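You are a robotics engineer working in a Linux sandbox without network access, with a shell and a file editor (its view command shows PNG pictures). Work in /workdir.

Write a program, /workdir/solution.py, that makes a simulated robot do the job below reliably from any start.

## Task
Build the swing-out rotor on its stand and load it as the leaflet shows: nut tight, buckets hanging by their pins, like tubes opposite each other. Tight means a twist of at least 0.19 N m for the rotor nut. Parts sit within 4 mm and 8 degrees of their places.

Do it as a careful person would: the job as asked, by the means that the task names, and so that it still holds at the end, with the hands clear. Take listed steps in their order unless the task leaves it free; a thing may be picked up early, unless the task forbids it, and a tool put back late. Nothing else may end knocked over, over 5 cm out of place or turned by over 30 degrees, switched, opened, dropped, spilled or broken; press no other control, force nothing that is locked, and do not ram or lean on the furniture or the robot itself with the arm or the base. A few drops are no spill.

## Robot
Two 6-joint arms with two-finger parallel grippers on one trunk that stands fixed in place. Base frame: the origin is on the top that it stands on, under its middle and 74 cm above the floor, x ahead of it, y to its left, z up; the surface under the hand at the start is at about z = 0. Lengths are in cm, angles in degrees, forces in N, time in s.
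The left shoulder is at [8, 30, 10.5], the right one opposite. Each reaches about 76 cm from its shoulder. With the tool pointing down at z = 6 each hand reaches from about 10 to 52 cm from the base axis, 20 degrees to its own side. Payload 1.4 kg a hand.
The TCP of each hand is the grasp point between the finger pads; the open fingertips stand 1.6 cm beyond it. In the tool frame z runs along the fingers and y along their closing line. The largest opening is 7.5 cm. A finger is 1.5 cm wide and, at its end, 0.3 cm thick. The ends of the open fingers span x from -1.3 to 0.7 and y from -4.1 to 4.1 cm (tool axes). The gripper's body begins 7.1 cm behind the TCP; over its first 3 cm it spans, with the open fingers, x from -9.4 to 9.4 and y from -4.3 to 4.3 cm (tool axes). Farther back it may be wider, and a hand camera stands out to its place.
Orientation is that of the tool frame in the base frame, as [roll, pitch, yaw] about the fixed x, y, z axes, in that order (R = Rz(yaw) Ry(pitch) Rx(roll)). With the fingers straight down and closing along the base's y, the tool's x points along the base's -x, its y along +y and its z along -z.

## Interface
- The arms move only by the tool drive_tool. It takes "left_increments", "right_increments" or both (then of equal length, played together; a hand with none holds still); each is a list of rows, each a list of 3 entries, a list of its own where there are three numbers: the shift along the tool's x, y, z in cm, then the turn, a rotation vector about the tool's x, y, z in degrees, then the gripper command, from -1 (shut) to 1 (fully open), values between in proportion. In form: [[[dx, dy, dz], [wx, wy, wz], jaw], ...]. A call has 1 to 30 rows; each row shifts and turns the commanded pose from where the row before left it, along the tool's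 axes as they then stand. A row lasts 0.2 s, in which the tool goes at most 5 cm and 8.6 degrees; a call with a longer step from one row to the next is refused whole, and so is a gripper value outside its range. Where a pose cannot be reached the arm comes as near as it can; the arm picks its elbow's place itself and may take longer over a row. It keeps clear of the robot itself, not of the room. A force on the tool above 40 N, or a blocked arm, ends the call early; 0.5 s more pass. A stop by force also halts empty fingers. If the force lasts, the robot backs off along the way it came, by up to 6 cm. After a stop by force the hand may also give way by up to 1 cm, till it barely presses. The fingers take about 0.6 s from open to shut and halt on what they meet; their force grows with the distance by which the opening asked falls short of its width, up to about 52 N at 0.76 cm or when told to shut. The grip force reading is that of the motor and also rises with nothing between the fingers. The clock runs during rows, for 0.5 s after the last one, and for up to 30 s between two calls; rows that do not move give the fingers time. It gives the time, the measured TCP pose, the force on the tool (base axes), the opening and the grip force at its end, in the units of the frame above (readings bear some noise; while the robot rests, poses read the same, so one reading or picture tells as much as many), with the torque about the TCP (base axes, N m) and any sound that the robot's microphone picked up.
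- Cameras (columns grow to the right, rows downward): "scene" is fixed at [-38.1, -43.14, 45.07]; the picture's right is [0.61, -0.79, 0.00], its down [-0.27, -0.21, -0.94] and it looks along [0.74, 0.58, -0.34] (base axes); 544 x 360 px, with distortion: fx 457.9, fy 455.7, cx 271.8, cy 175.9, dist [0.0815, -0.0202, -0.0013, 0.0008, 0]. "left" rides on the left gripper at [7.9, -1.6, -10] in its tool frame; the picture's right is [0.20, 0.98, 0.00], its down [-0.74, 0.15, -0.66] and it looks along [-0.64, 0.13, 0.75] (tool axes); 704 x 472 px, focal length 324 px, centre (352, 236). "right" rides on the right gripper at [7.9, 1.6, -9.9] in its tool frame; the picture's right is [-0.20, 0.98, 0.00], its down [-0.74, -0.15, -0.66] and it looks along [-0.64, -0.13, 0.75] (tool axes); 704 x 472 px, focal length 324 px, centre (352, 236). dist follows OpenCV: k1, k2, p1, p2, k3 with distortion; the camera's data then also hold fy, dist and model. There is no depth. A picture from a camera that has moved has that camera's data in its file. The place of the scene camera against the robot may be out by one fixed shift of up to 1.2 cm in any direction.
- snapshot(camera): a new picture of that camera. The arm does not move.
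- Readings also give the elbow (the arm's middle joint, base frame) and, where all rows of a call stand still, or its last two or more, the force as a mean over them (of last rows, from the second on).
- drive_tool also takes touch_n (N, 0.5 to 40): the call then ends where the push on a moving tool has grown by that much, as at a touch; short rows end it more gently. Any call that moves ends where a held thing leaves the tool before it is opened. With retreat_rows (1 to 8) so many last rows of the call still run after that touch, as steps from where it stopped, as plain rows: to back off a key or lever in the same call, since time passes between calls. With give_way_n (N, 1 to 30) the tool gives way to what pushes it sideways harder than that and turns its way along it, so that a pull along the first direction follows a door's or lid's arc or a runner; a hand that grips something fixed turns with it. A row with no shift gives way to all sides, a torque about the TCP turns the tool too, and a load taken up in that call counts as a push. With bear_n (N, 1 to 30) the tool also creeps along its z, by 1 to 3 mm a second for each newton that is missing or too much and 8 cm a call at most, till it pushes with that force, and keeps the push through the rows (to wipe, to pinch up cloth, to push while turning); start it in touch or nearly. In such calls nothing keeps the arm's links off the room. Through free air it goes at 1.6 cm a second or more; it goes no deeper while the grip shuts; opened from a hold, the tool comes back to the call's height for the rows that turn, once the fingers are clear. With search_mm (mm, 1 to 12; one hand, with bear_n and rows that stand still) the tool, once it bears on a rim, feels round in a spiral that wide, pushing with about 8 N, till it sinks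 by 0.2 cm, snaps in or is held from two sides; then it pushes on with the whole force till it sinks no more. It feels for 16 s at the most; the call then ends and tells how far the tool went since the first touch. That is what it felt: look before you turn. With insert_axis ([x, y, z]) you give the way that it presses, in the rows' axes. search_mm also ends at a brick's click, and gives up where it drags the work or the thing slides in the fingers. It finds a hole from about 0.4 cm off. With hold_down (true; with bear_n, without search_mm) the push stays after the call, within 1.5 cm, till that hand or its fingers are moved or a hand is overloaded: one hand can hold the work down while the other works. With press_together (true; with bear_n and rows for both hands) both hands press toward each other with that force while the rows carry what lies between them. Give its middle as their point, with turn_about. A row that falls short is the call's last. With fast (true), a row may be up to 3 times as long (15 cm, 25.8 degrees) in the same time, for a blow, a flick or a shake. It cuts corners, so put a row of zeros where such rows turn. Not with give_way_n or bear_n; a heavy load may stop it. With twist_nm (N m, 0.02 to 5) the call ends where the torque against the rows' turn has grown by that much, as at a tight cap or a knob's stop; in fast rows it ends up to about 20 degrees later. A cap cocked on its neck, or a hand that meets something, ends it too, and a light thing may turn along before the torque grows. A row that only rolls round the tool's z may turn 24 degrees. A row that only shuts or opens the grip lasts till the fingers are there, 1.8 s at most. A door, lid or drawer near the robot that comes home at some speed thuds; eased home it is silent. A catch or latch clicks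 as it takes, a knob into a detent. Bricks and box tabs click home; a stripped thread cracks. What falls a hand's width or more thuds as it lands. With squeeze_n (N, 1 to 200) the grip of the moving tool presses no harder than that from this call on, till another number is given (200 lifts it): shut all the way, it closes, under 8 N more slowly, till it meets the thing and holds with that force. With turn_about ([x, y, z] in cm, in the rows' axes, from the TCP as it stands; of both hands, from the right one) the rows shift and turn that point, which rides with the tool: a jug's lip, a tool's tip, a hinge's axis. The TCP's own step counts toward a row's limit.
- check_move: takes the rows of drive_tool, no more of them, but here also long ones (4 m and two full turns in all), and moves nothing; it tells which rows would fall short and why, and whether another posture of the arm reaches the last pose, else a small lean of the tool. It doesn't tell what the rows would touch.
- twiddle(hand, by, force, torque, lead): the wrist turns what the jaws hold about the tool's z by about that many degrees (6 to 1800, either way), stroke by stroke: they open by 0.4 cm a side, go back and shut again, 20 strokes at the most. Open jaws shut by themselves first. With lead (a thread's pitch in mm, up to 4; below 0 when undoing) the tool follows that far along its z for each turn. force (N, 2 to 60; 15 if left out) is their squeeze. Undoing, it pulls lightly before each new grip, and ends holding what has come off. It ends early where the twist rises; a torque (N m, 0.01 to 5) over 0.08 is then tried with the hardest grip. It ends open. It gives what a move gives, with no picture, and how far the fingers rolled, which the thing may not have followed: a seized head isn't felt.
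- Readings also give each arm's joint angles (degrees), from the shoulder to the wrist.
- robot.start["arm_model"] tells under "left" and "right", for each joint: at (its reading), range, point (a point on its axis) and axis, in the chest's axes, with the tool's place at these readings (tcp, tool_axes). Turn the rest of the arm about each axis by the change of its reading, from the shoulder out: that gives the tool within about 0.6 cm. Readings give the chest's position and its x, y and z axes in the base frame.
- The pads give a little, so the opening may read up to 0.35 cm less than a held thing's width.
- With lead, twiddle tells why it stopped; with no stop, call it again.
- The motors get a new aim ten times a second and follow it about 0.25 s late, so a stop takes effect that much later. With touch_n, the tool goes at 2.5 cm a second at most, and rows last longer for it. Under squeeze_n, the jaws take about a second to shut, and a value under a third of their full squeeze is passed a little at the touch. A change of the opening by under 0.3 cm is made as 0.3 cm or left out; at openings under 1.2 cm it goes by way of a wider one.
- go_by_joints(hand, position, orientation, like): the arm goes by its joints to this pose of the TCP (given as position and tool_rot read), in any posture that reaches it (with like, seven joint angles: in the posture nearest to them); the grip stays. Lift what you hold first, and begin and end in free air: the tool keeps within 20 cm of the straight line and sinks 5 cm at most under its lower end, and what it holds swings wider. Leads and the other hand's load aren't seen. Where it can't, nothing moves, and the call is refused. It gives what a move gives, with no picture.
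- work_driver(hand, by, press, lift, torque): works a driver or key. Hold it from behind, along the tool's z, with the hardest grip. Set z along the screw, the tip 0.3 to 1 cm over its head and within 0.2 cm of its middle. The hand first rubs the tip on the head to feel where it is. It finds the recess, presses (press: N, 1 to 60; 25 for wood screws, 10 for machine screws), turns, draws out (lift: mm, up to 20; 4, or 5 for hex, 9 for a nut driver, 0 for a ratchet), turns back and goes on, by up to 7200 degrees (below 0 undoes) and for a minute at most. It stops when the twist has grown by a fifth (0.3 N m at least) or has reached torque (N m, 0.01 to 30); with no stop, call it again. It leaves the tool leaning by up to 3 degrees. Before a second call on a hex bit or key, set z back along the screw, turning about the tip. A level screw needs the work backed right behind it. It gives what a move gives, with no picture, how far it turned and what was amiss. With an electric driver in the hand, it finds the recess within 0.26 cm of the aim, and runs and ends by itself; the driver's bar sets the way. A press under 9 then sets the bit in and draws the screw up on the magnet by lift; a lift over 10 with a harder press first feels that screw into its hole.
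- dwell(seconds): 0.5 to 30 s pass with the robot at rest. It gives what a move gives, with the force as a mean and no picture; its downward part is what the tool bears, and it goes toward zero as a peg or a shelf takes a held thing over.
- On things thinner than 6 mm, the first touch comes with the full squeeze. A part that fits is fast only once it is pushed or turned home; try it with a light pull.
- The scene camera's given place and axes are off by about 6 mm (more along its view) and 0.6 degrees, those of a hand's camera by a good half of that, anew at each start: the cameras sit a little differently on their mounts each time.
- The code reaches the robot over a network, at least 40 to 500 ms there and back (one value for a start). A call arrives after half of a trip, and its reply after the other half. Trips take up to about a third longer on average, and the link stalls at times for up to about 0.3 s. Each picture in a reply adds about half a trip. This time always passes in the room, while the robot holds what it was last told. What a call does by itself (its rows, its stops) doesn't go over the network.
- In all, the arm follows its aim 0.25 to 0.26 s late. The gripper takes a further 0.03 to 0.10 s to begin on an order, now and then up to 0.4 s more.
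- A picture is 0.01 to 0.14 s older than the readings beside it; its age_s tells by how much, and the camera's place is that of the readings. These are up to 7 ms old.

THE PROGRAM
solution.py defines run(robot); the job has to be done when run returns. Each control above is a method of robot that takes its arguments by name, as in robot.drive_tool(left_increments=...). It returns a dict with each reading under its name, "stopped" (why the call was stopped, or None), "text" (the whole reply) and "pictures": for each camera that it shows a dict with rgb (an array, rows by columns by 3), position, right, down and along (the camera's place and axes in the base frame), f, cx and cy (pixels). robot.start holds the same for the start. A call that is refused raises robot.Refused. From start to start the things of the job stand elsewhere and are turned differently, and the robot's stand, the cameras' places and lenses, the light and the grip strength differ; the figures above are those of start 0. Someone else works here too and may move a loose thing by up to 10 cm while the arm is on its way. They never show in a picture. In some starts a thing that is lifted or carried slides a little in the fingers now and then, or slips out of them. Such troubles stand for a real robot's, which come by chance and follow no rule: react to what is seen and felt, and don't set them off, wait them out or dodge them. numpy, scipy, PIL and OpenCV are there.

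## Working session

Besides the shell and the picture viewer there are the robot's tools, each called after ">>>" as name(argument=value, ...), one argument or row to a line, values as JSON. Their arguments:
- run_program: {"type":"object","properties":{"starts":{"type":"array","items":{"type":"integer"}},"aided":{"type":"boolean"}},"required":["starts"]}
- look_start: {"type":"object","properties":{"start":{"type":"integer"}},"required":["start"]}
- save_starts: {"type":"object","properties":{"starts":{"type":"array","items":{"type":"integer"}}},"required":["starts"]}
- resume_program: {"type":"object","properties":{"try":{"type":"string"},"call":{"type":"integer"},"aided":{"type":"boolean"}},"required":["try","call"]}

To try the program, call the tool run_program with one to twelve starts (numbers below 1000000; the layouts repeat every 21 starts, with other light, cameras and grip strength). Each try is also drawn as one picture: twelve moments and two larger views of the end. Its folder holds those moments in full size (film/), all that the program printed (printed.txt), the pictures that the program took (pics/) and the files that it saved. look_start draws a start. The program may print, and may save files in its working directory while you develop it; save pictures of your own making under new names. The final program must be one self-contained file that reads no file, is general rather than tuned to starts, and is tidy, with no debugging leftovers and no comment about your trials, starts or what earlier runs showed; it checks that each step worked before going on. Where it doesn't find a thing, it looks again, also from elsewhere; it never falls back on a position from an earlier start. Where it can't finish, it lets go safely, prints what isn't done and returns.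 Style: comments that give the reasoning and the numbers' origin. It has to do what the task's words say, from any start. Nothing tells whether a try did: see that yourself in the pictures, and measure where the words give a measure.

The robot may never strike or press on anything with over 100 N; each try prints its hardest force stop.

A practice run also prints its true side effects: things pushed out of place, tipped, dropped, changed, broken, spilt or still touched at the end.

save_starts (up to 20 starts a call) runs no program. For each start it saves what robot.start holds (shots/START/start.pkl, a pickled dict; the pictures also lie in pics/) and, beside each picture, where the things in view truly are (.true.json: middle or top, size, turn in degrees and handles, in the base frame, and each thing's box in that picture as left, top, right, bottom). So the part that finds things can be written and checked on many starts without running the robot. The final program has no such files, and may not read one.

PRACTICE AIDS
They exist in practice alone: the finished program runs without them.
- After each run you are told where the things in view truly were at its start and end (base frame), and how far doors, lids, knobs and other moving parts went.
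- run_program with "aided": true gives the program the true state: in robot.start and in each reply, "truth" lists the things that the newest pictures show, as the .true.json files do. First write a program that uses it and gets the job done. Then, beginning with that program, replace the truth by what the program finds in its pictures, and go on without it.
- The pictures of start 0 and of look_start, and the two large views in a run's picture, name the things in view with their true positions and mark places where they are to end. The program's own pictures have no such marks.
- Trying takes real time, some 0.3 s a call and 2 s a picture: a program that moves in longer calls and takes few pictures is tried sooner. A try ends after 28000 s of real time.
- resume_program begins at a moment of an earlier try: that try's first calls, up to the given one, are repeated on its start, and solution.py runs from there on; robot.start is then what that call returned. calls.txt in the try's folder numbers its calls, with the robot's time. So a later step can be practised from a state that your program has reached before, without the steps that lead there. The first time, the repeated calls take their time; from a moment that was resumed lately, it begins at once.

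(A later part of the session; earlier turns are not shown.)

```bash
cd /workdir && cat src/c_picture.py
```

```text
# ---------------------------------------------------------------------------- pictures

PIXEL_NOISE = 0.4  # of one edge sample; generous, as neighbours err alike
Fit = collections.namedtuple("Fit", "step info pull quality share count")


def camera_pose(data):
    axes = np.array([data["right"], data["down"], data["along"]]).T
    return pose(data["position"], Rotation.from_matrix(axes).as_matrix())


def pick_pixels(image, pixels, interpolation=cv2.INTER_LINEAR, beyond=None):
    """The image's values at pixels of any array shape."""
    flat = np.clip(pixels, -9, 9000).astype(np.float32).reshape(-1, 2)
    grid = np.resize(flat, (len(flat) // 512 + 1, 512, 2))  # remap() takes no long rows
    border = cv2.BORDER_REPLICATE if beyond is None else cv2.BORDER_CONSTANT
    values = cv2.remap(image, grid, None, interpolation, None, border, beyond or 0)
    return values.reshape(-1, *image.shape[2:])[:len(flat)].reshape(pixels.shape[:-1]
                                                                    + image.shape[2:])


class Picture:
    """A hand camera's picture, with the means to measure parts in it."""

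    def __init__(self, data, hand):
        self.hand, self.eye, self.gap = hand, hand.eye, hand.gap
        self.focal, self.centre = data["f"], np.array([data["cx"], data["cy"]]) - 0.5
        self.read = camera_pose(data) @ inv(self.eye.given_mount)
        self.camera = None  # its true pose, as the map has it
        rgb = np.asarray(data["rgb"], np.float32)
        if np.any(data.get("dist", 0)):
            lens = np.array([[self.focal, 0, self.centre[0]], [0, self.focal, self.centre[1]], EZ])
            rgb = cv2.undistort(rgb, lens, np.array(data["dist"], float))
        self.size = np.array(rgb.shape[1::-1])
        # The root evens out the grain between dark and bright parts.
        self.image = cv2.GaussianBlur(np.sqrt(rgb * 255), (0, 0), 0.7)
        smooth = cv2.GaussianBlur(self.image, (0, 0), 1.0)
        slopes = np.stack([cv2.Sobel(smooth, -1, k, 1 - k, scale=1 / 8) for k in (1, 0)], -1)
        strongest = (slopes ** 2).sum(-1).argmax(-1)
        self.slope = np.take_along_axis(slopes, strongest[..., None, None], 2)[:, :, 0]
        self.grain = max(1.5, 4 * float(np.median(norm(self.slope[::4, ::4]))))
        light = np.log(cv2.GaussianBlur(rgb, (0, 0), 1.2) + 4)
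        self.tone = np.dstack([light[..., 0] - light[..., 1], light[..., 2] - light[..., 1],
                               light[..., 1]])
        self.table_tone = None
        self.colours = {}
        self.mask = None

    def project(self, points, camera=None):
        camera = self.camera if camera is None else camera
        local = (points - camera[:3, 3]) @ camera[:3, :3]
        return local[..., :2] / np.maximum(local[..., 2:], 0.05) * self.focal + self.centre

    def mask_hand(self):
        """Marks the pixels that the hand itself covers."""
        mask = np.zeros(self.size[::-1], np.uint8)
        solids = [s for solid in FINGER_SOLIDS for s in on_fingers(solid, self.gap)]
        for solid in [*solids, list(itertools.product((-9, 0.3), (-4.4, 4.4), (-7.2, -10.5)))]:
            pixels = np.clip(self.project(np.array(solid), self.eye.mount), -4000, 4000)
            cv2.fillConvexPoly(mask, cv2.convexHull(pixels.round().astype(np.int32)), 1)
        self.mask = cv2.dilate(mask, np.ones((9, 9), np.uint8))
        self.mask[:3] = self.mask[-3:] = self.mask[:, :3] = self.mask[:, -3:] = 1

    def shows(self, pixels):
        return pick_pixels(self.mask, pixels, cv2.INTER_NEAREST, beyond=1) == 0

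    def greenest(self):
        """The tint of the greener of the bright pixels: the table's, if it is in view."""
        tones = self.tone[::6, ::6][self.mask[::6, ::6] == 0]
        tones = tones[tones[:, 2] > np.percentile(tones[:, 2], 90) - 0.45]
        green = tones[:, 0] + tones[:, 1]
        return np.median(tones[green <= np.percentile(green, 15) + 0.04, :2], 0)

    def expose(self):
        """A camera's colour cast stays, while its exposure changes from picture to picture."""
        tones = self.tone[::6, ::6][self.mask[::6, ::6] == 0]
        table = norm(tones[:, :2] - self.eye.table_tint) < 0.025
        light = np.median(tones[table, 2]) if table.mean() > 0.03 else np.percentile(tones[:, 2], 70)
        self.table_tone = np.r_[self.eye.table_tint, light]

    def colour(self, shape):
        """From 0 to 1, how much each pixel has the shape's colour; NaN where the hand is."""
        if shape not in self.colours:
            low, high = np.array(shape.colour, np.float32).T
            tone = self.tone - self.table_tone.astype(np.float32)
            within = np.minimum(tone - low, high - tone) / np.float32([0.02, 0.02, 0.1])
            within = np.minimum(np.minimum(within[..., 0], within[..., 1]), within[..., 2])
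            self.colours[shape] = np.where(self.mask, np.nan, np.clip(within + 0.5, 0, 1))
        return self.colours[shape]

    def colour_match(self, shape, frames):
        """For each pose: how much more of its colour is inside the outline than around it."""
        means = []
        for probes in (shape.inside, shape.outside):
            values = pick_pixels(self.colour(shape), self.project(carry(frames, probes)),
                                 cv2.INTER_NEAREST, beyond=math.nan)
            shown = np.isfinite(values).sum(-1)
            means.append(np.nansum(values, -1) / np.maximum(shown, 1))
            means[-1] = np.where(shown > 0.45 * len(probes), means[-1], np.nan)
        return means[0] - means[1]

    def outline(self, shape, frame, others=(), keyed=True, masked=True):
        """The edge samples in view, some 3 pixels apart, and their share of an unhidden part's."""
        eye = self.camera[:3, 3]
        own_eye = carry(inv(frame), eye)
        stride = 3 * norm(own_eye - shape.middle) / self.focal / shape.spacing
        edges = shape.edges(own_eye)
        edges = edges[np.unique(np.arange(0, len(edges), max(stride, 1)).astype(int))]
        edges = edges[~shape.hides(edges[:, :3], own_eye, -0.025) & (edges[:, 6] <= keyed)]
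        points = carry(frame, edges[:, :3])
        seen = self.shows(self.project(points)) if masked else np.ones(len(points), bool)
        for other, other_frame in others:
            back = inv(other_frame)
            seen[seen] = ~other.hides(carry(back, points[seen]), carry(back, eye), 0.06)
        return edges[seen], seen.sum() / max(len(seen), 1)

    def outermost(self, shape, edges, frame):
        """Which edge samples have the background on one side."""
        eye = carry(inv(frame), self.camera[:3, 3])
        way = edges[:, :3] - eye
        aside = 1.5 * norm(way)[:, None] / self.focal * unit(np.cross(way, edges[:, 3:6]))
        return ~(shape.hides(eye + 3 * (way + aside), eye, 0)
                 & shape.hides(eye + 3 * (way - aside), eye, 0))

    def linearise(self, edges, frame, pivot):
        """Pixels and normals of edge samples, and how a step of the part moves them across."""
        points = carry(frame, edges[:, :3])
        pixels = self.project(points)
        along = unit(self.project(points + 0.01 * edges[:, 3:6] @ frame[:3, :3].T) - pixels)
        normals = along[:, ::-1] * (-1, 1)
        depth = np.maximum((points - self.camera[:3, 3]) @ self.camera[:3, 2], 1)
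        push = np.c_[self.focal * normals, -(normals * (pixels - self.centre)).sum(1)]
        push = push @ self.camera[:3, :3].T / depth[:, None]
        return pixels, normals, np.c_[push, np.radians(np.cross(points - pivot, push))]

    def find_edges(self, pixels, normals, reach):
        """Offset along the normal and strength of the edge that best matches each sample."""
        offsets = np.arange(-reach - 1, reach + 1.01, 0.5)
        line = pixels[:, None] + offsets[:, None] * normals[:, None]
        aside = 1.2 * normals[:, None, ::-1] * (-1, 1)
        profile = pick_pixels(self.image, np.array([line - aside, line, line + aside]),
                              cv2.INTER_CUBIC).mean(0)
        slope = np.sqrt(((profile[:, 2:] - profile[:, :-2]) ** 2).mean(2))
        before, here, after, offsets = slope[:, :-2], slope[:, 1:-1], slope[:, 2:], offsets[2:-2]
        here_is_peak = (here >= before) & (here > after) & (here > self.grain)
        merit = here_is_peak * np.sqrt(here) * np.exp(-0.5 * (offsets / (0.6 * reach)) ** 2)
        exact = offsets + 0.25 * (before - after) / np.minimum(before - 2 * here + after, -1e-6)
        best = np.arange(len(pixels)), merit.argmax(1)
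        return exact[best] * here_is_peak[best], here[best] * here_is_peak[best]

    def best_shift(self, pixels, normals, reach):
        """The shift in the picture that lays the samples on the most edges."""
        steps = np.arange(-reach, reach + 1, 2.0)
        shifts = np.stack(np.meshgrid(steps, steps), -1).reshape(-1, 2)
        few = slice(None, None, len(pixels) // 150 + 1)
        slopes = pick_pixels(self.slope, pixels[few] + shifts[:, None])
        across = abs((slopes * normals[few]).sum(-1))
        lengthwise = abs((slopes * normals[few, ::-1] * (-1, 1)).sum(-1))
        merit = np.clip(across - lengthwise, 0, 3 * self.grain).mean(1)
        return shifts[(merit * np.exp(-0.15 * (norm(shifts) / reach) ** 2)).argmax()]

    def fit(self, shape, frame, spread, others=(), keyed=True, masked=True):
        """Fits a shape to the edges, from a pose whose error has the covariance `spread`.

        The result's step, about the shape's middle, leads to the fitted pose; info and pull are
        the normal equations of the picture alone. None means that too little is in view.
        """
        pivot = carry(frame, shape.middle)
        prior, step = inv(spread + 1e-6 * np.eye(6)), np.zeros(6)
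        for stage, reach in enumerate((0, 6, 4, 3, 2, 2)):
            now = nudged(frame, step, pivot)
            if stage in (0, 1, 3):
                edges, share = self.outline(shape, now, others, keyed, masked)
                if len(edges) < 16:
                    return None
                # Inner edges are faint and would catch on the outline while the pose is rough.
                outer = self.outermost(shape, edges, now)
                if stage < 3 and outer.mean() > 0.25 and shape not in (ROTOR, *TUBES):
                    edges = edges[outer]
            pixels, normals, moves = self.linearise(edges, now, pivot + step[:3])
            if reach:
                offsets, strength = self.find_edges(pixels, normals, reach)
            else:
                doubt = math.sqrt(np.percentile(((moves @ spread) * moves).sum(1), 90))
                if doubt < 1.5:
                    continue
                offsets = normals @ self.best_shift(pixels, normals, min(3 * doubt // 2 * 2, 50))
                strength = np.full(len(edges), 0.3 * self.grain)
            offsets = offsets + moves @ step
            for _ in range(4):  # reweighted least squares, so that stray edges lose their say
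                miss = offsets - moves @ step
                weight = np.minimum(strength / (4 * self.grain), 1) / PIXEL_NOISE ** 2
                weight = weight / (1 + (miss / (0.25 * reach)) ** 2) if reach else weight
                info, pull = (moves.T * weight) @ moves, (moves.T * weight) @ offsets
                step = np.linalg.solve(info + prior, pull)
        quality = np.average((strength > 0) & (abs(offsets - moves @ step) < 0.8), weights=1 + outer)
        return Fit(step, info, pull, quality, share, len(edges))

    def find_turn(self, shape, frame, others):
        """The turn at which the pins or the square shaft match; None where it is not clear."""
        turns = np.arange(0, shape.period, 2.5)
        merits = np.zeros(len(turns))
        for k, turn in enumerate(turns):
            turned = frame @ upright((0, 0, 0), turn)
            edges = self.outline(shape, turned, others)[0]
            edges = edges[edges[:, 6] > 0]
            if len(edges):
                offsets, strength = self.find_edges(*self.linearise(edges, turned, EZ)[:2], 2)
                merits[k] = np.sum(np.minimum(strength / (3 * self.grain), 1)
                                   * np.exp(-(offsets / 0.9) ** 2) - 0.25)
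        best = merits.argmax()
        rival = merits[abs(wrap(turns - turns[best], shape.period)) > 14].max()
        return turns[best] if merits[best] > max(3, 1.4 * rival + 1) else None


class Eye:
    """A hand camera's place on its gripper, which the open fingers' outline tells."""

    # The mounts are off by some 3 mm and 0.3 degrees.
    SPREAD = np.diag([0.35, 0.35, 0.35, 0.35, 0.35, 0.35]) ** 2

    def __init__(self, data, tool):
        self.given_mount = self.mount = inv(tool) @ camera_pose(data)
        self.info, self.pull = inv(self.SPREAD), np.zeros(6)
        self.table_tint = None

    def calibrate(self, picture):
        picture.camera = self.given_mount
        shift = lever(-self.given_mount[:3, 3])
        fit = picture.fit(FINGERS, np.eye(4), shift @ self.SPREAD @ shift.T, masked=False)
        if fit and fit.quality > 0.5:
            self.info, self.pull = self.info + shift.T @ fit.info @ shift, self.pull + shift.T @ fit.pull
            step = shift @ np.linalg.solve(self.info, self.pull)
            self.mount = inv(nudged(np.eye(4), step, np.zeros(3))) @ self.given_mount


# The part of the table where the job's things may stand, in steps of 0.5 cm.
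TABLE_X, TABLE_Y = np.arange(-12, 85, 0.5), np.arange(-58, 80, 0.5)
TABLE_GRID = np.stack(np.meshgrid(TABLE_X, TABLE_Y, [0.0], indexing="ij"), -1).reshape(-1, 3)
```

```bash
cd /workdir && cat src/f_map.py
```

```text
# ---------------------------------------------------------------------------- the map

# A fit counts if half of its edges are found and its chi-square against the map is not too high.
LEAST_QUALITY, MOST_SURPRISE = 0.5, 45


def spread(shift, turn):
    """A covariance from standard deviations of the shift and the turn (each one or three)."""
    return np.diag(np.r_[np.broadcast_to(shift, 3), np.broadcast_to(turn, 3)] ** 2.0)


class Hand:
    """Where a hand truly is, given what its motors read."""

    # Standard deviations of the errors: the six joints' zeros, the sag of three joints at 30 cm
    # of overhang, the arm's foot, the tool, and a rest that holds only near the last picture.
    ERRORS = np.r_[0.6, 0.6, 0.6, 2.4, 2.0, 2.4, [0.35] * 3, 2.0, 2.0, 1.0, 0.4, 0.9, 0.3,
                   [0.15] * 3, [0.5] * 3, [0.08] * 3, [0.2] * 3]

    def __init__(self, start, side):
        self.side, self.linkage = side, Linkage(start, side)
        self.read = self.anchor = self.home = self.pose_in(start)
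        self.eye = Eye(start["pictures"][side], self.read)
        self.errors = np.zeros(len(self.ERRORS))
        self.slot = None

    def pose_in(self, reply):
        axes = Rotation.from_euler("xyz", reply[self.side + "_tool_rot"], degrees=True)
        return pose(reply[self.side + "_position"], axes.as_matrix())

    def nearness(self, reads):
        """From 1 at the posture of the last picture to 0 far from it."""
        apart = (norm(reads[..., :3, 3] - self.anchor[:3, 3])
                 + 0.3 * norm(rotvec(reads @ inv(self.anchor))))
        return np.exp(-apart / 25)

    def effects(self, reads):
        """For each reading, the step about the TCP that each of the errors makes."""
        _, points, axes = self.linkage.solve(reads)
        tcp = reads[:, None, :3, 3]
        joints = np.concatenate([np.radians(np.cross(axes, tcp - points)), axes], 2)
        overhang = (np.cross(axes[:, 1:4], tcp - points[:, 1:4]) @ EZ)[..., None] / 30
        joints = np.concatenate([joints, joints[:, 1:4] * overhang], 1).transpose(0, 2, 1)
        return np.concatenate([joints, lever(tcp[:, 0] - self.linkage.base), in_axes(reads),
                               self.nearness(reads)[:, None, None] * np.eye(6)], 2)

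    def true(self, read=None):
        read = self.read if read is None else read
        return nudged(read, self.effects(read[None])[0] @ self.errors, read[:3, 3])

    def to_read(self, tools, rounds=3):
        """What the motors will read when the tool truly has these poses."""
        reads = tools
        for _ in range(rounds):
            steps = self.effects(reads) @ self.errors
            reads = pose(tools[:, :3, 3] - steps[:, :3], rot(-steps[:, 3:]) @ tools[:, :3, :3])
        return reads


class Thing:
    """A part in the map. Its pose is given in its parent: a hand, another thing, or the room."""

    def __init__(self, shape, local, slot):
        self.shape, self.local, self.slot, self.parent = shape, local, slot, None
        self.turn_known = shape.period == 0 or shape in (ROTOR, LEAFLET)
        self.merit = 0.0  # rises with each picture that shows it, falls with each that should
        self.seat = None  # where it was put, once that is done
        self.failed = []  # the hands and tool poses with which it gave trouble

    @property
    def frame(self):
        if self.parent is None:
            return self.local
        return (self.parent.true() if isinstance(self.parent, Hand) else self.parent.frame) @ self.local

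    @property
    def place(self):
        return self.frame[:3, 3]


def standing(shape, shift):
    """How well the pose of a part that stands free is known; tubes lean in their rack."""
    lean = 1.5 if shape in TUBES else 0.1
    return spread((shift, shift, 0.08 if shape in TUBES else 0.02), (lean, lean, 4 * shift))


def play_of(shape):
    """How a part can shift and turn in its seat."""
    if shape is BUCKET:  # it swings about its pins, and slides a little along them
        return (lever(-PIN_HEIGHT * EZ) @ spread((0.04, 0.08, 0.03), (0.3, 2.0, 1.0))
                @ lever(-PIN_HEIGHT * EZ).T)
    return spread((0.06, 0.06, 0.03), {ROTOR: (0.15, 0.15, 2.0), NUT: 0.3}.get(shape, 0.8))


class Map:
    """One Kalman filter over the hands' errors and the things' poses (each in its own axes)."""

    def __init__(self, hands):
        self.hands, self.things = hands, []
        self.cover = np.zeros((0, 0))
        for hand in hands:
            hand.slot, hand.errors = self.allot(np.diag(hand.ERRORS ** 2)), 0 * hand.ERRORS
        for hand in hands:  # at the start pose they turn the tool, but hardly shift the TCP
            rows = np.zeros((6, len(self.cover)))
            rows[:, hand.slot] = hand.effects(hand.home[None])[0]
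            self.update(rows, np.diag([1, 1, 1, 0, 0, 0]) / 0.35 ** 2, np.zeros(6))

    def allot(self, covariance):
        slot = slice(len(self.cover), len(self.cover) + len(covariance))
        self.cover = np.pad(self.cover, (0, len(covariance)))
        self.cover[slot, slot] = covariance
        return slot

    def add(self, shape, frame, covariance):
        self.things.append(Thing(shape, frame, self.allot(covariance)))
        return self.things[-1]

    def of(self, *shapes):
        return [thing for thing in self.things if thing.shape in shapes]

    def put(self, thing, parent, local, covariance):
        """Gives a thing a new pose, and forgets what was known of the old one."""
        thing.parent, thing.local = parent, local
        self.cover[thing.slot] = self.cover[:, thing.slot] = 0
        self.cover[thing.slot, thing.slot] = covariance

    def loosen(self, thing, covariance):
        self.cover[thing.slot, thing.slot] += covariance

    def unsettle(self, hand):
        """Allows for the play in the joints, which shifts a hand by some millimetres unread."""
        rest = slice(hand.slot.stop - 6, hand.slot.stop)
        self.cover[rest, rest] += spread(0.15, 0.35)

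    def rows(self, node, pivot):
        """The step about the pivot that each unknown makes a hand or a thing take."""
        rows = np.zeros((6, len(self.cover)))
        while isinstance(node, Thing):
            frame = node.frame
            rows[:, node.slot] = lever(pivot - frame[:3, 3]) @ in_axes(frame)
            node = node.parent
        if node:
            rows[:, node.slot] = lever(pivot - node.true()[:3, 3]) @ node.effects(node.read[None])[0]
        return rows

    def doubt(self, thing, other, pivot):
        """The covariance of a thing's pose against a hand's or another thing's."""
        rows = self.rows(thing, pivot) - self.rows(other, pivot)
        return rows @ self.cover @ rows.T

    def update(self, rows, info, pull):
        gain = self.cover @ rows.T @ inv(np.eye(6) + info @ rows @ self.cover @ rows.T)
        change = gain @ pull
        self.cover -= gain @ info @ rows @ self.cover
        self.cover = (self.cover + self.cover.T) / 2
        for hand in self.hands:
            hand.errors = hand.errors + change[hand.slot]
        for thing in self.things:
            step = change[thing.slot]
            thing.local = thing.local @ pose(step[:3], rot(step[3:]))

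    def begin(self, picture):
        """Takes the hand to a picture's posture, where its passing error is partly a new one."""
        hand = picture.hand
        hand.read = picture.read
        kept = min(hand.nearness(hand.read), 0.97)
        rest = np.arange(hand.slot.stop - 6, hand.slot.stop)
        hand.errors[-6:] *= kept
        self.cover[rest] *= kept
        self.cover[:, rest] *= kept
        self.cover[rest, rest] += (1 - kept ** 2) * hand.ERRORS[-6:] ** 2
        hand.anchor = hand.read
        picture.camera = hand.true() @ hand.eye.mount
        picture.mask_hand()
        picture.expose()

    def in_front(self, picture, shape, frame, but=None):
        """The things that may hide part of a shape at this pose."""
        eye = picture.camera[:3, 3]

        def cone(shape, frame):
            way = carry(frame, shape.height / 2 * EZ) - eye
            size = math.hypot(shape.radius + 1, shape.height / 2)
            return unit(way), math.asin(min(size / norm(way), 1))

        way, width = cone(shape, frame)
        others = [(thing.shape, thing.frame) for thing in self.things if thing is not but]
        return [other for other in others for other_way, other_width in [cone(*other)]
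                if math.acos(np.clip(way @ other_way, -1, 1)) < width + other_width]

    def try_fit(self, picture, shape, frame, doubt, keyed, but=None):
        """Fits a shape. Returns the fit, softened by its systematic errors, and its surprise."""
        way = carry(frame, shape.middle) - picture.camera[:3, 3]
        # Outlines look up to 0.15 pixels too wide or narrow, and sizes are known to 0.3 per cent.
        size = 1.3 if shape in TUBES else shape.radius + shape.height / 3
        scale = 0.003 + 0.15 * norm(way) / picture.focal / size
        bias = spread(0.006 + 0.0005 * norm(way), 25 * scale) * (30 if shape is LEAFLET else 1)
        bias[:3, :3] += np.outer(way, way) * scale ** 2
        fit = picture.fit(shape, frame, doubt + bias, self.in_front(picture, shape, frame, but), keyed)
        if fit is None:
            return None, 0
        soften = inv(np.eye(6) + fit.info @ bias)
        return (fit._replace(info=soften @ fit.info, pull=soften @ fit.pull),
                fit.step @ inv(doubt + bias) @ fit.step)

    def measure(self, picture, thing, slack=None, most_surprise=MOST_SURPRISE):
        """Looks for a thing where the map has it: True, False, or None if it is out of view.

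        With slack, the thing may have moved by that much since it was seen last.
        """
        shape, hand = thing.shape, picture.hand
        pivot = carry(thing.frame, shape.middle)
        rows = self.rows(thing, pivot) - self.rows(hand, pivot)
        doubt = rows @ self.cover @ rows.T
        if slack is not None:
            doubt = doubt + rows[:, thing.slot] @ slack @ rows[:, thing.slot].T
        fit, surprise = self.try_fit(picture, shape, thing.frame, doubt, thing.turn_known, thing)
        self.note(picture, thing, fit, surprise)
        if fit is None or (fit.share < 0.25 and fit.count < 50):
            return None
        if fit.quality < LEAST_QUALITY or surprise > most_surprise:
            return False if fit.share > 0.5 else None
        if slack is not None:
            self.loosen(thing, slack)
        self.update(rows, fit.info, fit.pull)
        picture.camera = hand.true() @ hand.eye.mount
        return True

    def note(self, *args):
        pass

    def turn(self, picture, thing):
        """Finds the turn of the stand's shaft or of a bucket's pins afresh, from near by."""
        near = norm(thing.place - picture.camera[:3, 3]) < (24 if thing.turn_known else 33)
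        if thing.shape not in (STAND, BUCKET) or not near:
            return False
        others = self.in_front(picture, thing.shape, thing.frame, thing)
        turn = picture.find_turn(thing.shape, thing.frame, others)
        if turn is None:
            return False
        twist = upright((0, 0, 0), wrap(turn, thing.shape.period))
        if thing.turn_known and abs(yaw_of(twist)) < 4:
            return True
        change = np.eye(len(self.cover))
        change[thing.slot, thing.slot] = in_axes(twist).T
        self.cover = change @ self.cover @ change.T
        self.loosen(thing, spread(0, (0, 0, 3)))
        thing.local, thing.turn_known = thing.local @ twist, True
        for child in self.things:
            if child.parent is thing:
                child.local = inv(twist) @ child.local
        return bool(self.measure(picture, thing))

    def in_view(self, picture, farthest):
        """The things ahead of the camera, those that look largest first."""
        found = []
        for thing in self.things:
            middle = carry(thing.frame, thing.shape.middle)
            distance = norm(middle - picture.camera[:3, 3])
            rim = picture.focal * thing.shape.radius / distance
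            off_centre = abs(picture.project(middle) - picture.centre)
            if thing.shape.colour and distance < farthest and all(off_centre < picture.size / 2 + rim):
                found.append((-rim * (thing.shape is not LEAFLET), len(found), thing))
        return [thing for *_, thing in sorted(found)]

    def discover(self, picture, shape, near=None):
        """Adds the parts of one kind that stand in view and are not in the map yet."""
        eye = picture.camera[:3, 3]
        spots = TABLE_GRID + TUBE_FOOT * (shape in TUBES) * EZ
        spots = spots[norm(spots - eye) < 30 + 9 * shape.radius + 3 * shape.height]
        if near is not None:
            spots = spots[norm(spots - near) < 16]
        spots = spots[(abs(picture.project(spots + shape.middle) - picture.centre)
                       < picture.size / 2).all(1)]
        core = ring(2.9, 1.2, 6) if shape is ROTOR else shape.inside[::len(shape.inside) // 5]
        tint = pick_pixels(picture.colour(shape), picture.project(spots[:, None] + core), beyond=0)
        spots = spots[(tint > 0.5).mean(1) > (0.8 if shape is ROTOR else 0.4)]
        if shape is ROTOR:  # it is costly to try in all turns, so leave out wide pale areas
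            around = picture.project(spots[:, None] + ring(9.2, 0, 12))
            spots = spots[(pick_pixels(picture.colour(shape), around) > 0.5).mean(1) < 0.4]
        if not len(spots):
            return []
        away = np.degrees(np.arctan2(*(spots - eye).T[1::-1]))
        yaws = np.arange(0, 90, 6.0)[:, None] + 0 * away if shape is ROTOR else away[None]
        frames = pose(spots, rot(yaws.reshape(-1, 1) * EZ).reshape(*yaws.shape, 3, 3))
        frames = frames.reshape(-1, 4, 4)
        matches = np.nan_to_num(picture.colour_match(shape, frames))
        rows = self.rows(picture.hand, eye)
        camera_doubt = rows @ self.cover @ rows.T
        matches[self.taken(shape, frames[:, :3, 3])] = 0
        found = []
        for _ in range(shape.count + 5):
            if matches.max() < 0.4:
                break
            frame = frames[matches.argmax()].copy()
            close = norm(frames[:, :3, 3] - frame[:3, 3]) < max(2, shape.radius)
            frame[:3, 3] = frames[close & (matches > matches.max() - 0.04), :3, 3].mean(0)
            matches[close] = 0
            pivot = carry(frame, shape.middle)
            doubt = (lever(shape.middle) @ standing(shape, 0.6) @ lever(shape.middle).T
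                     + lever(pivot - eye) @ camera_doubt @ lever(pivot - eye).T)
            fit, surprise = self.try_fit(picture, shape, frame, doubt, shape is ROTOR)
            if fit is None:
                continue
            fitted = nudged(frame, fit.step, pivot)
            match = picture.colour_match(shape, fitted[None])[0]
            self.note(picture, (shape, frame, match), fit, surprise)
            if (fit.share > 0.5 and fit.quality > LEAST_QUALITY and fit.quality + match > 1.25
                    and surprise < MOST_SURPRISE / 2 and not self.taken(shape, fitted[:3, 3])):
                thing = self.add(shape, frame, standing(shape, 5))
                rows = self.rows(thing, pivot) - self.rows(picture.hand, pivot)
                self.update(rows, fit.info, fit.pull)
                picture.camera = picture.hand.true() @ picture.hand.eye.mount
                thing.merit = fit.quality * match
                found.append(thing)
        return found

    def taken(self, shape, places):
        """Whether a part at these places would stand where the map has another."""
        taken = np.zeros(places.shape[:-1], bool)
        for thing in self.things:
            if thing.shape is LEAFLET:
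                taken |= (abs(carry(inv(thing.frame), places)[..., :2]) < (21, 9.6)).all(-1)
            elif thing.shape is not RACK and thing.parent is None:
                room = 0.75 * (min(thing.shape.radius, 6) + min(shape.radius, 6))
                taken |= norm(places[..., :2] - thing.place[:2]) < room
        return taken

    @staticmethod
    def from_above(pictures, shape):
        """For each spot of the table, from -1 to 1, how often it has the shape's colour."""
        votes, voters = np.zeros((2, len(TABLE_GRID)))
        for picture in pictures:
            tint = pick_pixels(picture.colour(shape), picture.project(TABLE_GRID),
                               cv2.INTER_NEAREST, beyond=math.nan)
            votes += np.nan_to_num(2 * tint - 1)
            voters += np.isfinite(tint)
        return np.float32(votes / (voters + 0.2)).reshape(len(TABLE_X), -1)

    def find_leaflet(self, pictures):
        """Finds the leaflet's lower edge, where paper meets table in the view from above."""
        paper = self.from_above(pictures, LEAFLET)
        around = np.moveaxis(np.mgrid[-27:27.1:0.5, -27:27.1:0.5], 0, -1)
        best = 0.0, None
        for yaw in np.arange(-180, 0, 2.0):  # it faces the robot's side of the table
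            x, y = np.moveaxis(around @ rot(yaw * EZ)[:2, :2], -1, 0)
            on = (abs(x) < 21) & (y > -9.65) & (y < -7)
            off = (abs(x) < 24) & (y > -12) & (y < -7) & ~on
            on, off = (cv2.filter2D(paper, -1, np.float32(strip / strip.sum()),
                                    borderType=cv2.BORDER_CONSTANT) for strip in (on, off))
            merit = np.maximum(on, 0) * np.maximum(-off, 0)
            if merit.max() > best[0]:
                best = merit.max(), upright(TABLE_GRID[merit.argmax()], yaw)
        self.note(None, ("leaflet", *best), None, 0)
        if best[0] > 0.15:
            self.add(LEAFLET, best[1], spread((1.5, 0.7, 0.02), (0.5, 0.1, 2)))
```

```bash
cd /workdir && cat src/e_kin.py src/g_arm.py src/h_plan.py
```

```text
class Linkage:
    """An arm's geometry, from the robot's own arm model."""

    def __init__(self, start, side):
        model = start["arm_model"][side]
        real = [0, 1, 3, 4, 5, 6]  # the third of the seven joints is a dummy
        point = np.array(model["point"])[real] + start["chest position"]
        axis = np.array(model["axis"])[real]
        reach = np.linalg.lstsq(np.c_[axis[4], -axis[5]], point[5] - point[4], rcond=None)[0][0]
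        wrist = point[4] + reach * axis[4]  # where the last two axes meet
        tcp = np.array(model["tcp"]) + start["chest position"]
        tool_axes = np.array(model["tool_axes"])
        self.base = np.r_[point[0, :2], point[1, 2]]
        self.shoulder_out = norm(point[1] - self.base)
        self.upper, self.fore, self.neck = norm(np.diff([*point[1:4], wrist], axis=0))
        self.wrist_in_tool = tool_axes @ (wrist - tcp)
        self.zero, self.sign = np.zeros(6), np.ones(6)
        angles, _, axes = self.solve(pose(tcp, tool_axes.T)[None])
        self.sign = np.sign((axes[0] * axis).sum(1))
        self.zero = np.array(model["at"])[real] - self.sign * angles[0]
        self.range = np.array(model["range"])[real]

    def solve(self, tools):
        """For each tool pose, elbow up: joint angles, a point on each joint's axis, the axes."""
        along = tools[:, :3, 2]
        wrist = carry(tools, [self.wrist_in_tool])[:, 0]
        swing = np.degrees(np.arctan2(*(wrist - self.base).T[1::-1]))
        out, side = heading(swing), heading(swing + 90)
        lean = (along * side).sum(1)
        neck = unit(along - lean[:, None] * side)
        shoulder, knuckle = self.base + self.shoulder_out * out, wrist - self.neck * neck
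        span = norm(knuckle - shoulder)

        def from_vertical(v):
            return np.arctan2((v * out).sum(1), v[:, 2]) % (2 * math.pi)

        def corner(a, b, opposite):
            return np.arccos(np.clip((a * a + b * b - opposite * opposite) / (2 * a * b), -1, 1))

        lift = from_vertical(knuckle - shoulder) - corner(self.upper, span, self.fore)
        bend = math.pi - corner(self.upper, self.fore, span)
        elbow = shoulder + self.upper * (np.sin(lift)[:, None] * out + np.cos(lift)[:, None] * EZ)
        cross = np.cross(neck, side)
        roll = np.arctan2((np.cross(-cross, tools[:, :3, 0]) * along).sum(1),
                          -(cross * tools[:, :3, 0]).sum(1))
        angles = np.degrees([np.radians(swing), lift, bend, from_vertical(neck) - lift - bend,
                             np.arcsin(np.clip(lean, -1, 1)), roll]).T
        points = np.stack([self.base + 0 * out, shoulder, elbow, knuckle, wrist, wrist], 1)
        axes = np.stack([EZ + 0 * out, side, side, side, cross, along], 1)
        return self.zero + self.sign * wrap(angles), points, axes

    def leeway(self, tools):
        """Degrees left to the nearest joint limit or to a straight elbow, and the joints' places."""
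        angles, points, _ = self.solve(tools)
        left = np.minimum(angles - self.range[:, 0], self.range[:, 1] - angles).min(1)
        bend = self.sign[2] * (angles[:, 2] - self.zero[2])
        # Near a straight elbow 4 degrees of bend give as little room as 1 does elsewhere.
        return np.minimum(left, (bend - 12) / 4), points


# ---------------------------------------------------------------------------- moving an arm

class Arm(Hand):
    """Drives one arm through true poses."""

    # A swing that dies away leaves each joint in the middle of its band of friction.
    SHAKE = np.repeat((2.0, -1.5, 1.1, -0.8, 0.5, -0.25, 0.0), 2)
    SHAKE_AXES = unit(np.array(list(itertools.product((1, 2, 3), range(-3, 4), range(-3, 4))), float))
    DROP = 1.2  # the last stretch of every approach leads down, so that friction acts alike

    def __init__(self, robot, side):
        super().__init__(robot.start, side)
        self.robot = robot
        self.aim = self.read  # the commanded pose, which the rows' increments add to
        self.lag = np.zeros(6)  # by how much the joints' aims must lead, coming down
        self.opening, self.squeeze = OPEN, 200
        self.gap = robot.start[side + "_finger_gap"]
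        self.load = None
        self.parked = False

    def take_in(self, reply):
        self.reply = reply
        self.read, self.gap = self.pose_in(reply), reply[self.side + "_finger_gap"]
        self.twist = reply[self.side + "_ft_torque"][2]  # about the vertical

    def begin(self):
        """The commanded pose is not told, so this sets it: a little over the present one."""
        start, aim = self.robot.start, raised(self.read, 2.0)
        try:
            self.take_in(self.robot.go_by_joints(hand=self.side, position=aim[:3, 3].tolist(),
                                                 orientation=start[self.side + "_tool_rot"],
                                                 like=start[self.side + "_joint angles"]))
            self.aim = self.read if self.reply["stopped"] else aim
        except self.robot.Refused:
            pass  # then it is within a centimetre of the reading, which arrive() makes up for

    def rows(self, aims):
        steps = inv(np.array([self.aim, *aims[:-1]])) @ np.array(aims)
        jaw = float(2 * self.opening / OPEN - 1)
        return {self.side + "_increments": [[step[:3, 3].tolist(), rotvec(step).tolist(), jaw]
                                            for step in steps]}

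    def reaches(self, tool):
        """Asks the robot, which keeps a margin of its own from its body."""
        return "fall short" not in self.robot.check_move(**self.rows(self.aims_for([tool])))["text"]

    def play(self, aims, **options):
        """Commands one pose a row. Returns why the robot stopped early, if it did."""
        self.parked = False
        for first in range(0, len(aims), 30):
            part = aims[first:first + 30]
            self.take_in(self.robot.drive_tool(**self.rows(part), squeeze_n=self.squeeze, **options))
            self.aim = part[-1]
            if self.reply["stopped"]:
                self.aim = self.read
                return self.reply["stopped"]
        return None

    def aims_for(self, tools):
        reads = self.to_read(np.array(tools))
        steps = self.effects(reads)[:, :, :6] @ self.lag
        return pose(reads[:, :3, 3] + steps[:, :3], rot(steps[:, 3:]) @ reads[:, :3, :3])

    def run(self, aims, **options):
        """Plays aims, with further rows between those too far apart, and comes to rest."""
        aims = [self.aim, *aims]
        stopped = self.play([*(aim for pair in zip(aims, aims[1:]) for aim in between(*pair, 4, 8)),
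                             aims[-1]], **options)
        if stopped:
            raise Trouble(f"the {self.side} arm was stopped: {stopped}")

    def follow(self, tools, opening=None):
        self.opening = self.opening if opening is None else opening
        self.run(self.aims_for(tools))
        if norm(self.true()[:3, 3] - tools[-1][:3, 3]) > 2.5:
            self.aim = self.read
            raise Trouble(f"the {self.side} arm fell short")

    def rise(self, height):
        """Moves straight up, or down; slowly at first, while a part may still be in its hole."""
        self.run([raised(self.aim, math.copysign(z, height))
                  for z in [*np.arange(0.3, abs(height), 0.9), abs(height)]])

    def set_opening(self, opening):
        self.opening = min(opening, OPEN)
        self.run([self.aim])

    def shut(self, squeeze):
        self.squeeze, self.opening = squeeze, 0.0
        self.run([self.aim] * 2)

    def shake(self, aim, pivot, amounts):
        """Aims that swing about the pivot, round the axis that stirs all joints best."""
        joints = lever(pivot - aim[:3, 3]) @ self.effects(aim[None])[0, :, :6]
        swing = self.linkage.solve(aim[None])[2][0, 1]  # the shoulder's axis
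        axes = self.SHAKE_AXES @ np.array([swing, np.cross(swing, EZ), EZ])
        stir = abs(np.linalg.pinv(joints, 1e-3)[:, 3:] @ axes.T).min(0)
        axis = axes[stir.argmax()] * min(0.8 / stir.max(), 1.8)
        return [about(pivot, amount * axis) @ aim for amount in amounts]

    def arrive(self, goal, pivot, within, tries=4):
        """Comes down to a pose until the pivot, which rides with the tool, is that near its place."""
        miss = step_between(self.true(), goal, pivot)
        for attempt in range(tries):
            aim = self.aims_for([goal])[0]
            top = raised(aim, self.DROP)
            above = raised(self.aim, max(top[2, 3] - self.aim[2, 3], 0))
            # A small miss is mended without the swing, which scatters by half a millimetre itself.
            rough = norm(miss[:2]) > 0.22 or norm(miss[3:]) > 1.3
            swing = self.shake(top, pivot + self.DROP * EZ, self.SHAKE) if rough else []
            self.run([above, top, *swing, *raised(aim, self.DROP * np.array([0.7, 0.4, 0.2, 0.07, 0]))])
            miss = step_between(self.true(), goal, pivot)
            if norm(miss[:3]) > (1.0 if attempt else 2.2):
                raise Trouble(f"the {self.side} hand is held back")
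            joints = lever(pivot - self.read[:3, 3]) @ self.effects(self.read[None])[0, :, :6]
            self.lag = np.clip(self.lag + np.linalg.pinv(joints, 1e-3) @ miss, -3, 3)
            if norm(miss[:3] * (1, 1, 0.4)) < within and norm(miss[3:]) < 0.6 + 6 * within:
                return
# ---------------------------------------------------------------------------- planning

# Balls that fill a finger, as (x, distance outward from the pad, z, radius), and the hand behind.
FINGER_BALLS = np.array([(x, out, z, radius) for xs, out, z, radius in (
    ((-0.5, 0.35), 0.1, 1.2, 0.3), ((-1.2, -0.4, 0.35), 0.15, 0.3, 0.42),
    ((-2.0, -0.9, 0.2), 0.25, -1.0, 0.6), ((-3.1, -1.6, 0.0), 0.5, -2.5, 0.85),
    ((-5.2, -2.8, -0.3), 0.85, -4.2, 1.2), ((-7.5, -4.2, -0.7), 1.3, -6.1, 1.55)) for x in xs])
BODY_BALLS = np.array([(x, y, -9.0, 2.4) for x in (-7.2, -4.4, -1.6) for y in (-2.4, 2.4)]
                      + [(-4.4, 0, -13, 3.5), (-4.4, 0, -17, 3.8), (-8, 0, -17, 3.5), (3, 0, -12, 2)])
PAD = np.array([-0.1, 0, 0.9])  # the point of the pads that is set on a part's axis
ARM_FOOT = Shape("foot", 2, 5.6, 14.5).drum(5.6, 0, 14.5)
MAST = Shape("mast", 1, 10.0, 70.0).drum(5.2, 0, 10).box((-10, -3, 0), (1.5, 3, 70))
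MAST_PLACE = (-2, 0, 0)  # the robot's camera mast, between the arms
YAWS, PITCHES = np.arange(0, 360, 10.0), np.arange(-12, 73, 6.0)
PARKED = (55, 21, 22, 0, 18)
SLACK = 1.5  # by this much the fingers open wider than a part


def mirrored(arm, posture):
    """A posture of the left arm, as Planner.posture() gives it, for either arm."""
    return np.array(posture, float) * (1 if arm.side == "left" else (-1, 1, 1, -1, 1))


def grips_on(shape, frame):
    """Tool poses that hold an upright part, for each of YAWS (from its own) and PITCHES."""
    axes = hand_axes(yaw_of(frame) + YAWS[:, None], PITCHES)
    dip = (-(FINGER_OUTLINE[1:4] - PAD) @ axes[..., 2, :, None])[..., 0].max(-1)
    pad = frame[:3, 3] + np.multiply.outer(GRIPS[shape].floor + dip, frame[:3, 2])
    return pose(pad - axes @ PAD, axes)


def over_turns(merits, period):
    """For each of YAWS, the best merit among the turns that leave a part looking the same."""
    return np.max([np.roll(merits, k, 0) for k in range(0, len(YAWS), int(period // 10) or 1)], 0)


def load_balls(thing):
    """Balls that fill a held part, in the tool frame."""
    shape = thing.shape
    if shape is ROTOR:
        middles, radius = np.r_[ring(7, 0.6, 8), ring(4.2, 0.6, 8), ring(1.5, 0.6, 4)], 1.2
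    else:
        radius = shape.radius + 0.5 * (shape is BUCKET)
        lowest = min(0.8 * radius, shape.height / 2)
        middles = np.outer(np.arange(lowest, shape.height, radius), EZ)
    return np.c_[carry(thing.local, middles), np.full(len(middles), radius)]


class Planner:
    """Judges poses by reach and by room, and finds ways between them."""

    def __init__(self):
        self.world = None
        self.random = np.random.default_rng(0)

    def balls(self, arm, tools, gap, load=None):
        """Middles and radii of the balls that fill the arm: hand and load first, then links."""
        fingers = [(FINGER_BALLS + (0, gap / 2, 0, 0)) * (1, side, 1, 1) for side in (1, -1)]
        camera = [*arm.eye.mount[:3, 3] - 0.5 * arm.eye.mount[:3, 2], 2.3]
        own = np.vstack([*fingers, BODY_BALLS, camera, *([load_balls(load)] if load else [])])
        joints = arm.linkage.solve(tools)[1]
        links = [joints[:, k] + share * (joints[:, k + 1] - joints[:, k])
                 for k in (1, 2) for share in (0.4, 0.6, 0.8, 1.0)]
        return (np.concatenate([carry(tools, own[:, :3]), np.stack(links, 1)], 1),
                np.r_[own[:, 3], [4.2] * len(links)])

    def room(self, arm, tools, gap, load=None, skip=()):
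        """For each tool pose, the least distance of arm and load from everything else."""
        middles, radii = self.balls(arm, tools, gap, load)
        hand = np.arange(len(radii)) < len(radii) - 8
        apart = np.minimum(middles[..., 2] - radii, 4.0)
        apart[:, :2 * len(FINGER_BALLS)] += 1.0  # the fingers are meant to come near the table
        other = next(each for each in self.world.hands if each is not arm)
        solids = [(thing.shape, thing.frame, True) for thing in self.world.things
                  if thing not in skip and thing is not arm.load]
        solids += [(MAST, pose(MAST_PLACE), True),
                   (ARM_FOOT, pose(other.linkage.base * (1, 1, 0)), True),
                   (ARM_FOOT, pose(arm.linkage.base * (1, 1, 0)), hand)]
        for shape, frame, which in solids:
            reach = math.hypot(shape.radius, shape.height / 2) + radii + 2
            near = which & (norm(middles - carry(frame, shape.height / 2 * EZ)) < reach)
            if near.any():
                distance = shape.distance(carry(inv(frame), middles[near]))
                distance -= np.broadcast_to(radii, near.shape)[near] + 0.6 * (shape is LEAFLET)
                apart[near] = np.minimum(apart[near], distance)
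        # One arm moves at a time, while the other is parked.
        other_middles, other_radii = self.balls(other, self.parking(other)[None], 0.0)
        big = other_radii > 1.1
        for middle, radius in zip(other_middles[0, big], other_radii[big]):
            if norm(tools[:, :3, 3] - middle).min() < 35:
                apart = np.minimum(apart, norm(middles - middle) - radii - radius - 2)
        # The hand's camera stands out toward the arm's own links.
        camera = 2 * len(FINGER_BALLS) + len(BODY_BALLS)
        own = norm(middles[:, ~hand] - middles[:, camera, None]).min(1) - 6.0
        own = np.minimum(own, ARM_FOOT.distance(middles[:, camera] - arm.linkage.base * (1, 1, 0)) - 3.3)
        return np.minimum(apart.min(1), own)

    def leeway(self, arm, tools):
        return arm.linkage.leeway(arm.to_read(tools, 1))[0]

    def merit(self, arm, tools, lift, gap, skip):
        """How good each pose is to work at and to leave upward; -inf where it will not do."""
        shape, tools = tools.shape[:-2], tools.reshape(-1, 4, 4)
        leeway = np.minimum(self.leeway(arm, tools), self.leeway(arm, raised(tools, lift)))
        room = np.where(leeway > 1.5, 4.0, -1.0)
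        for height in (0, 1.2, *np.arange(3, lift, 2.5), lift):
            fit = room > 0.3
            if fit.any():
                room[fit] = np.minimum(room[fit], self.room(arm, raised(tools[fit], height), gap,
                                                            skip=skip))
        outward = unit((tools[:, :3, 3] - arm.linkage.base) * (1, 1, 0))
        askew = np.degrees(np.arccos(np.clip((np.cross(tools[:, :3, 1], EZ) * outward).sum(1), -1, 1)))
        pitch = np.degrees(np.arccos(np.clip(-tools[:, 2, 2], -1, 1)))
        # A steep hand sees a seat best, and one in line with its arm moves most truly.
        merit = (2 * np.minimum(room, 1.6) + 0.3 * np.minimum(leeway, 6) - (askew / 70) ** 2
                 - (pitch / 28) ** 2)
        return np.where(room > 0.3, merit, -np.inf).reshape(shape)

    @staticmethod
    def posture(arm, tool):
        """Bearing, distance, height, yaw from the bearing and pitch: the terms of a way."""
        x, y, _ = tool[:3, 3] - arm.linkage.base
        bearing, (yaw, pitch) = math.degrees(math.atan2(y, x)), hand_angles(tool)
        return np.array([bearing, math.hypot(x, y), tool[2, 3], wrap(yaw - bearing), pitch])

    @staticmethod
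    def tools_at(arm, postures):
        bearing, out, height, yaw, pitch = np.array(postures, float).T
        places = arm.linkage.base * (1, 1, 0) + out[:, None] * heading(bearing)
        return pose(places + np.outer(height, EZ), hand_axes(bearing + yaw, pitch))

    def parking(self, arm):
        return self.tools_at(arm, [mirrored(arm, PARKED)])[0]

    @staticmethod
    def leg(start, end):
        """Postures from one to another, a row of at most 2.5 cm and 6 degrees apart."""
        change = end - start
        length = norm(change[:3] * (math.radians(max(start[1], end[1])), 1, 1))
        turn = math.hypot(max(abs(change[0] + change[3]), abs(change[3])), change[4])
        count = int(max(length / 2.5, turn / 6)) + 1
        return start + np.outer(np.arange(1, count + 1) / count, change)

    def route(self, arm, goal, gap):
        """Tool poses that lead to the goal: straight if possible, else higher and farther in."""
        ends = np.array([arm.true(), goal])
        start, end = (self.posture(arm, tool) for tool in ends)
        end_room = self.room(arm, ends, gap, arm.load) - 0.15
        least_leeway = min(1.5, self.leeway(arm, ends).min() - 0.5)

        def free(legs):
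            tools = self.tools_at(arm, np.vstack(legs))
            away = norm(tools[:, None, :3, 3] - ends[:, :3, 3])
            needed = np.minimum((end_room + 0.25 * away).min(1), 1.4)
            good = self.leeway(arm, tools) > least_leeway
            if good.any():
                good[good] = self.room(arm, tools[good], gap, arm.load) > needed[good]
            return [part.all() for part in np.split(good, np.cumsum([len(leg) for leg in legs])[:-1])]

        def stops(posture, count):
            """Postures in free air that can be reached straight from this one."""
            rise, back, unwind, tip = self.random.random((4, count)) ** np.c_[[0.8, 2.5, 2, 2]]
            tried = posture + np.c_[self.random.normal(0, 12, count) * back,
                                    -back * (posture[1] - 20), rise * max(4, 30 - posture[2]),
                                    -unwind * posture[3], tip * (38 - posture[4])]
            return [posture, *tried[free([self.leg(posture, each) for each in tried])]]

        way = [self.leg(start, end)]
        for count in (12, 40, 120, None):
            if all(free(way)):
                return [*self.tools_at(arm, np.vstack(way))[:-1], goal]
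            if count:
                ways = [[self.leg(start, a), self.leg(a, b), self.leg(b, end)]
                        for a, b in itertools.product(stops(start, count), stops(end, count))]
                ways = sorted(ways, key=lambda legs: sum(map(len, legs)))[::len(ways) // 100 + 1]
                way = next(itertools.compress(ways, free([legs[1] for legs in ways])), way)
        raise NoWay(f"no free way for the {arm.side} arm")
```

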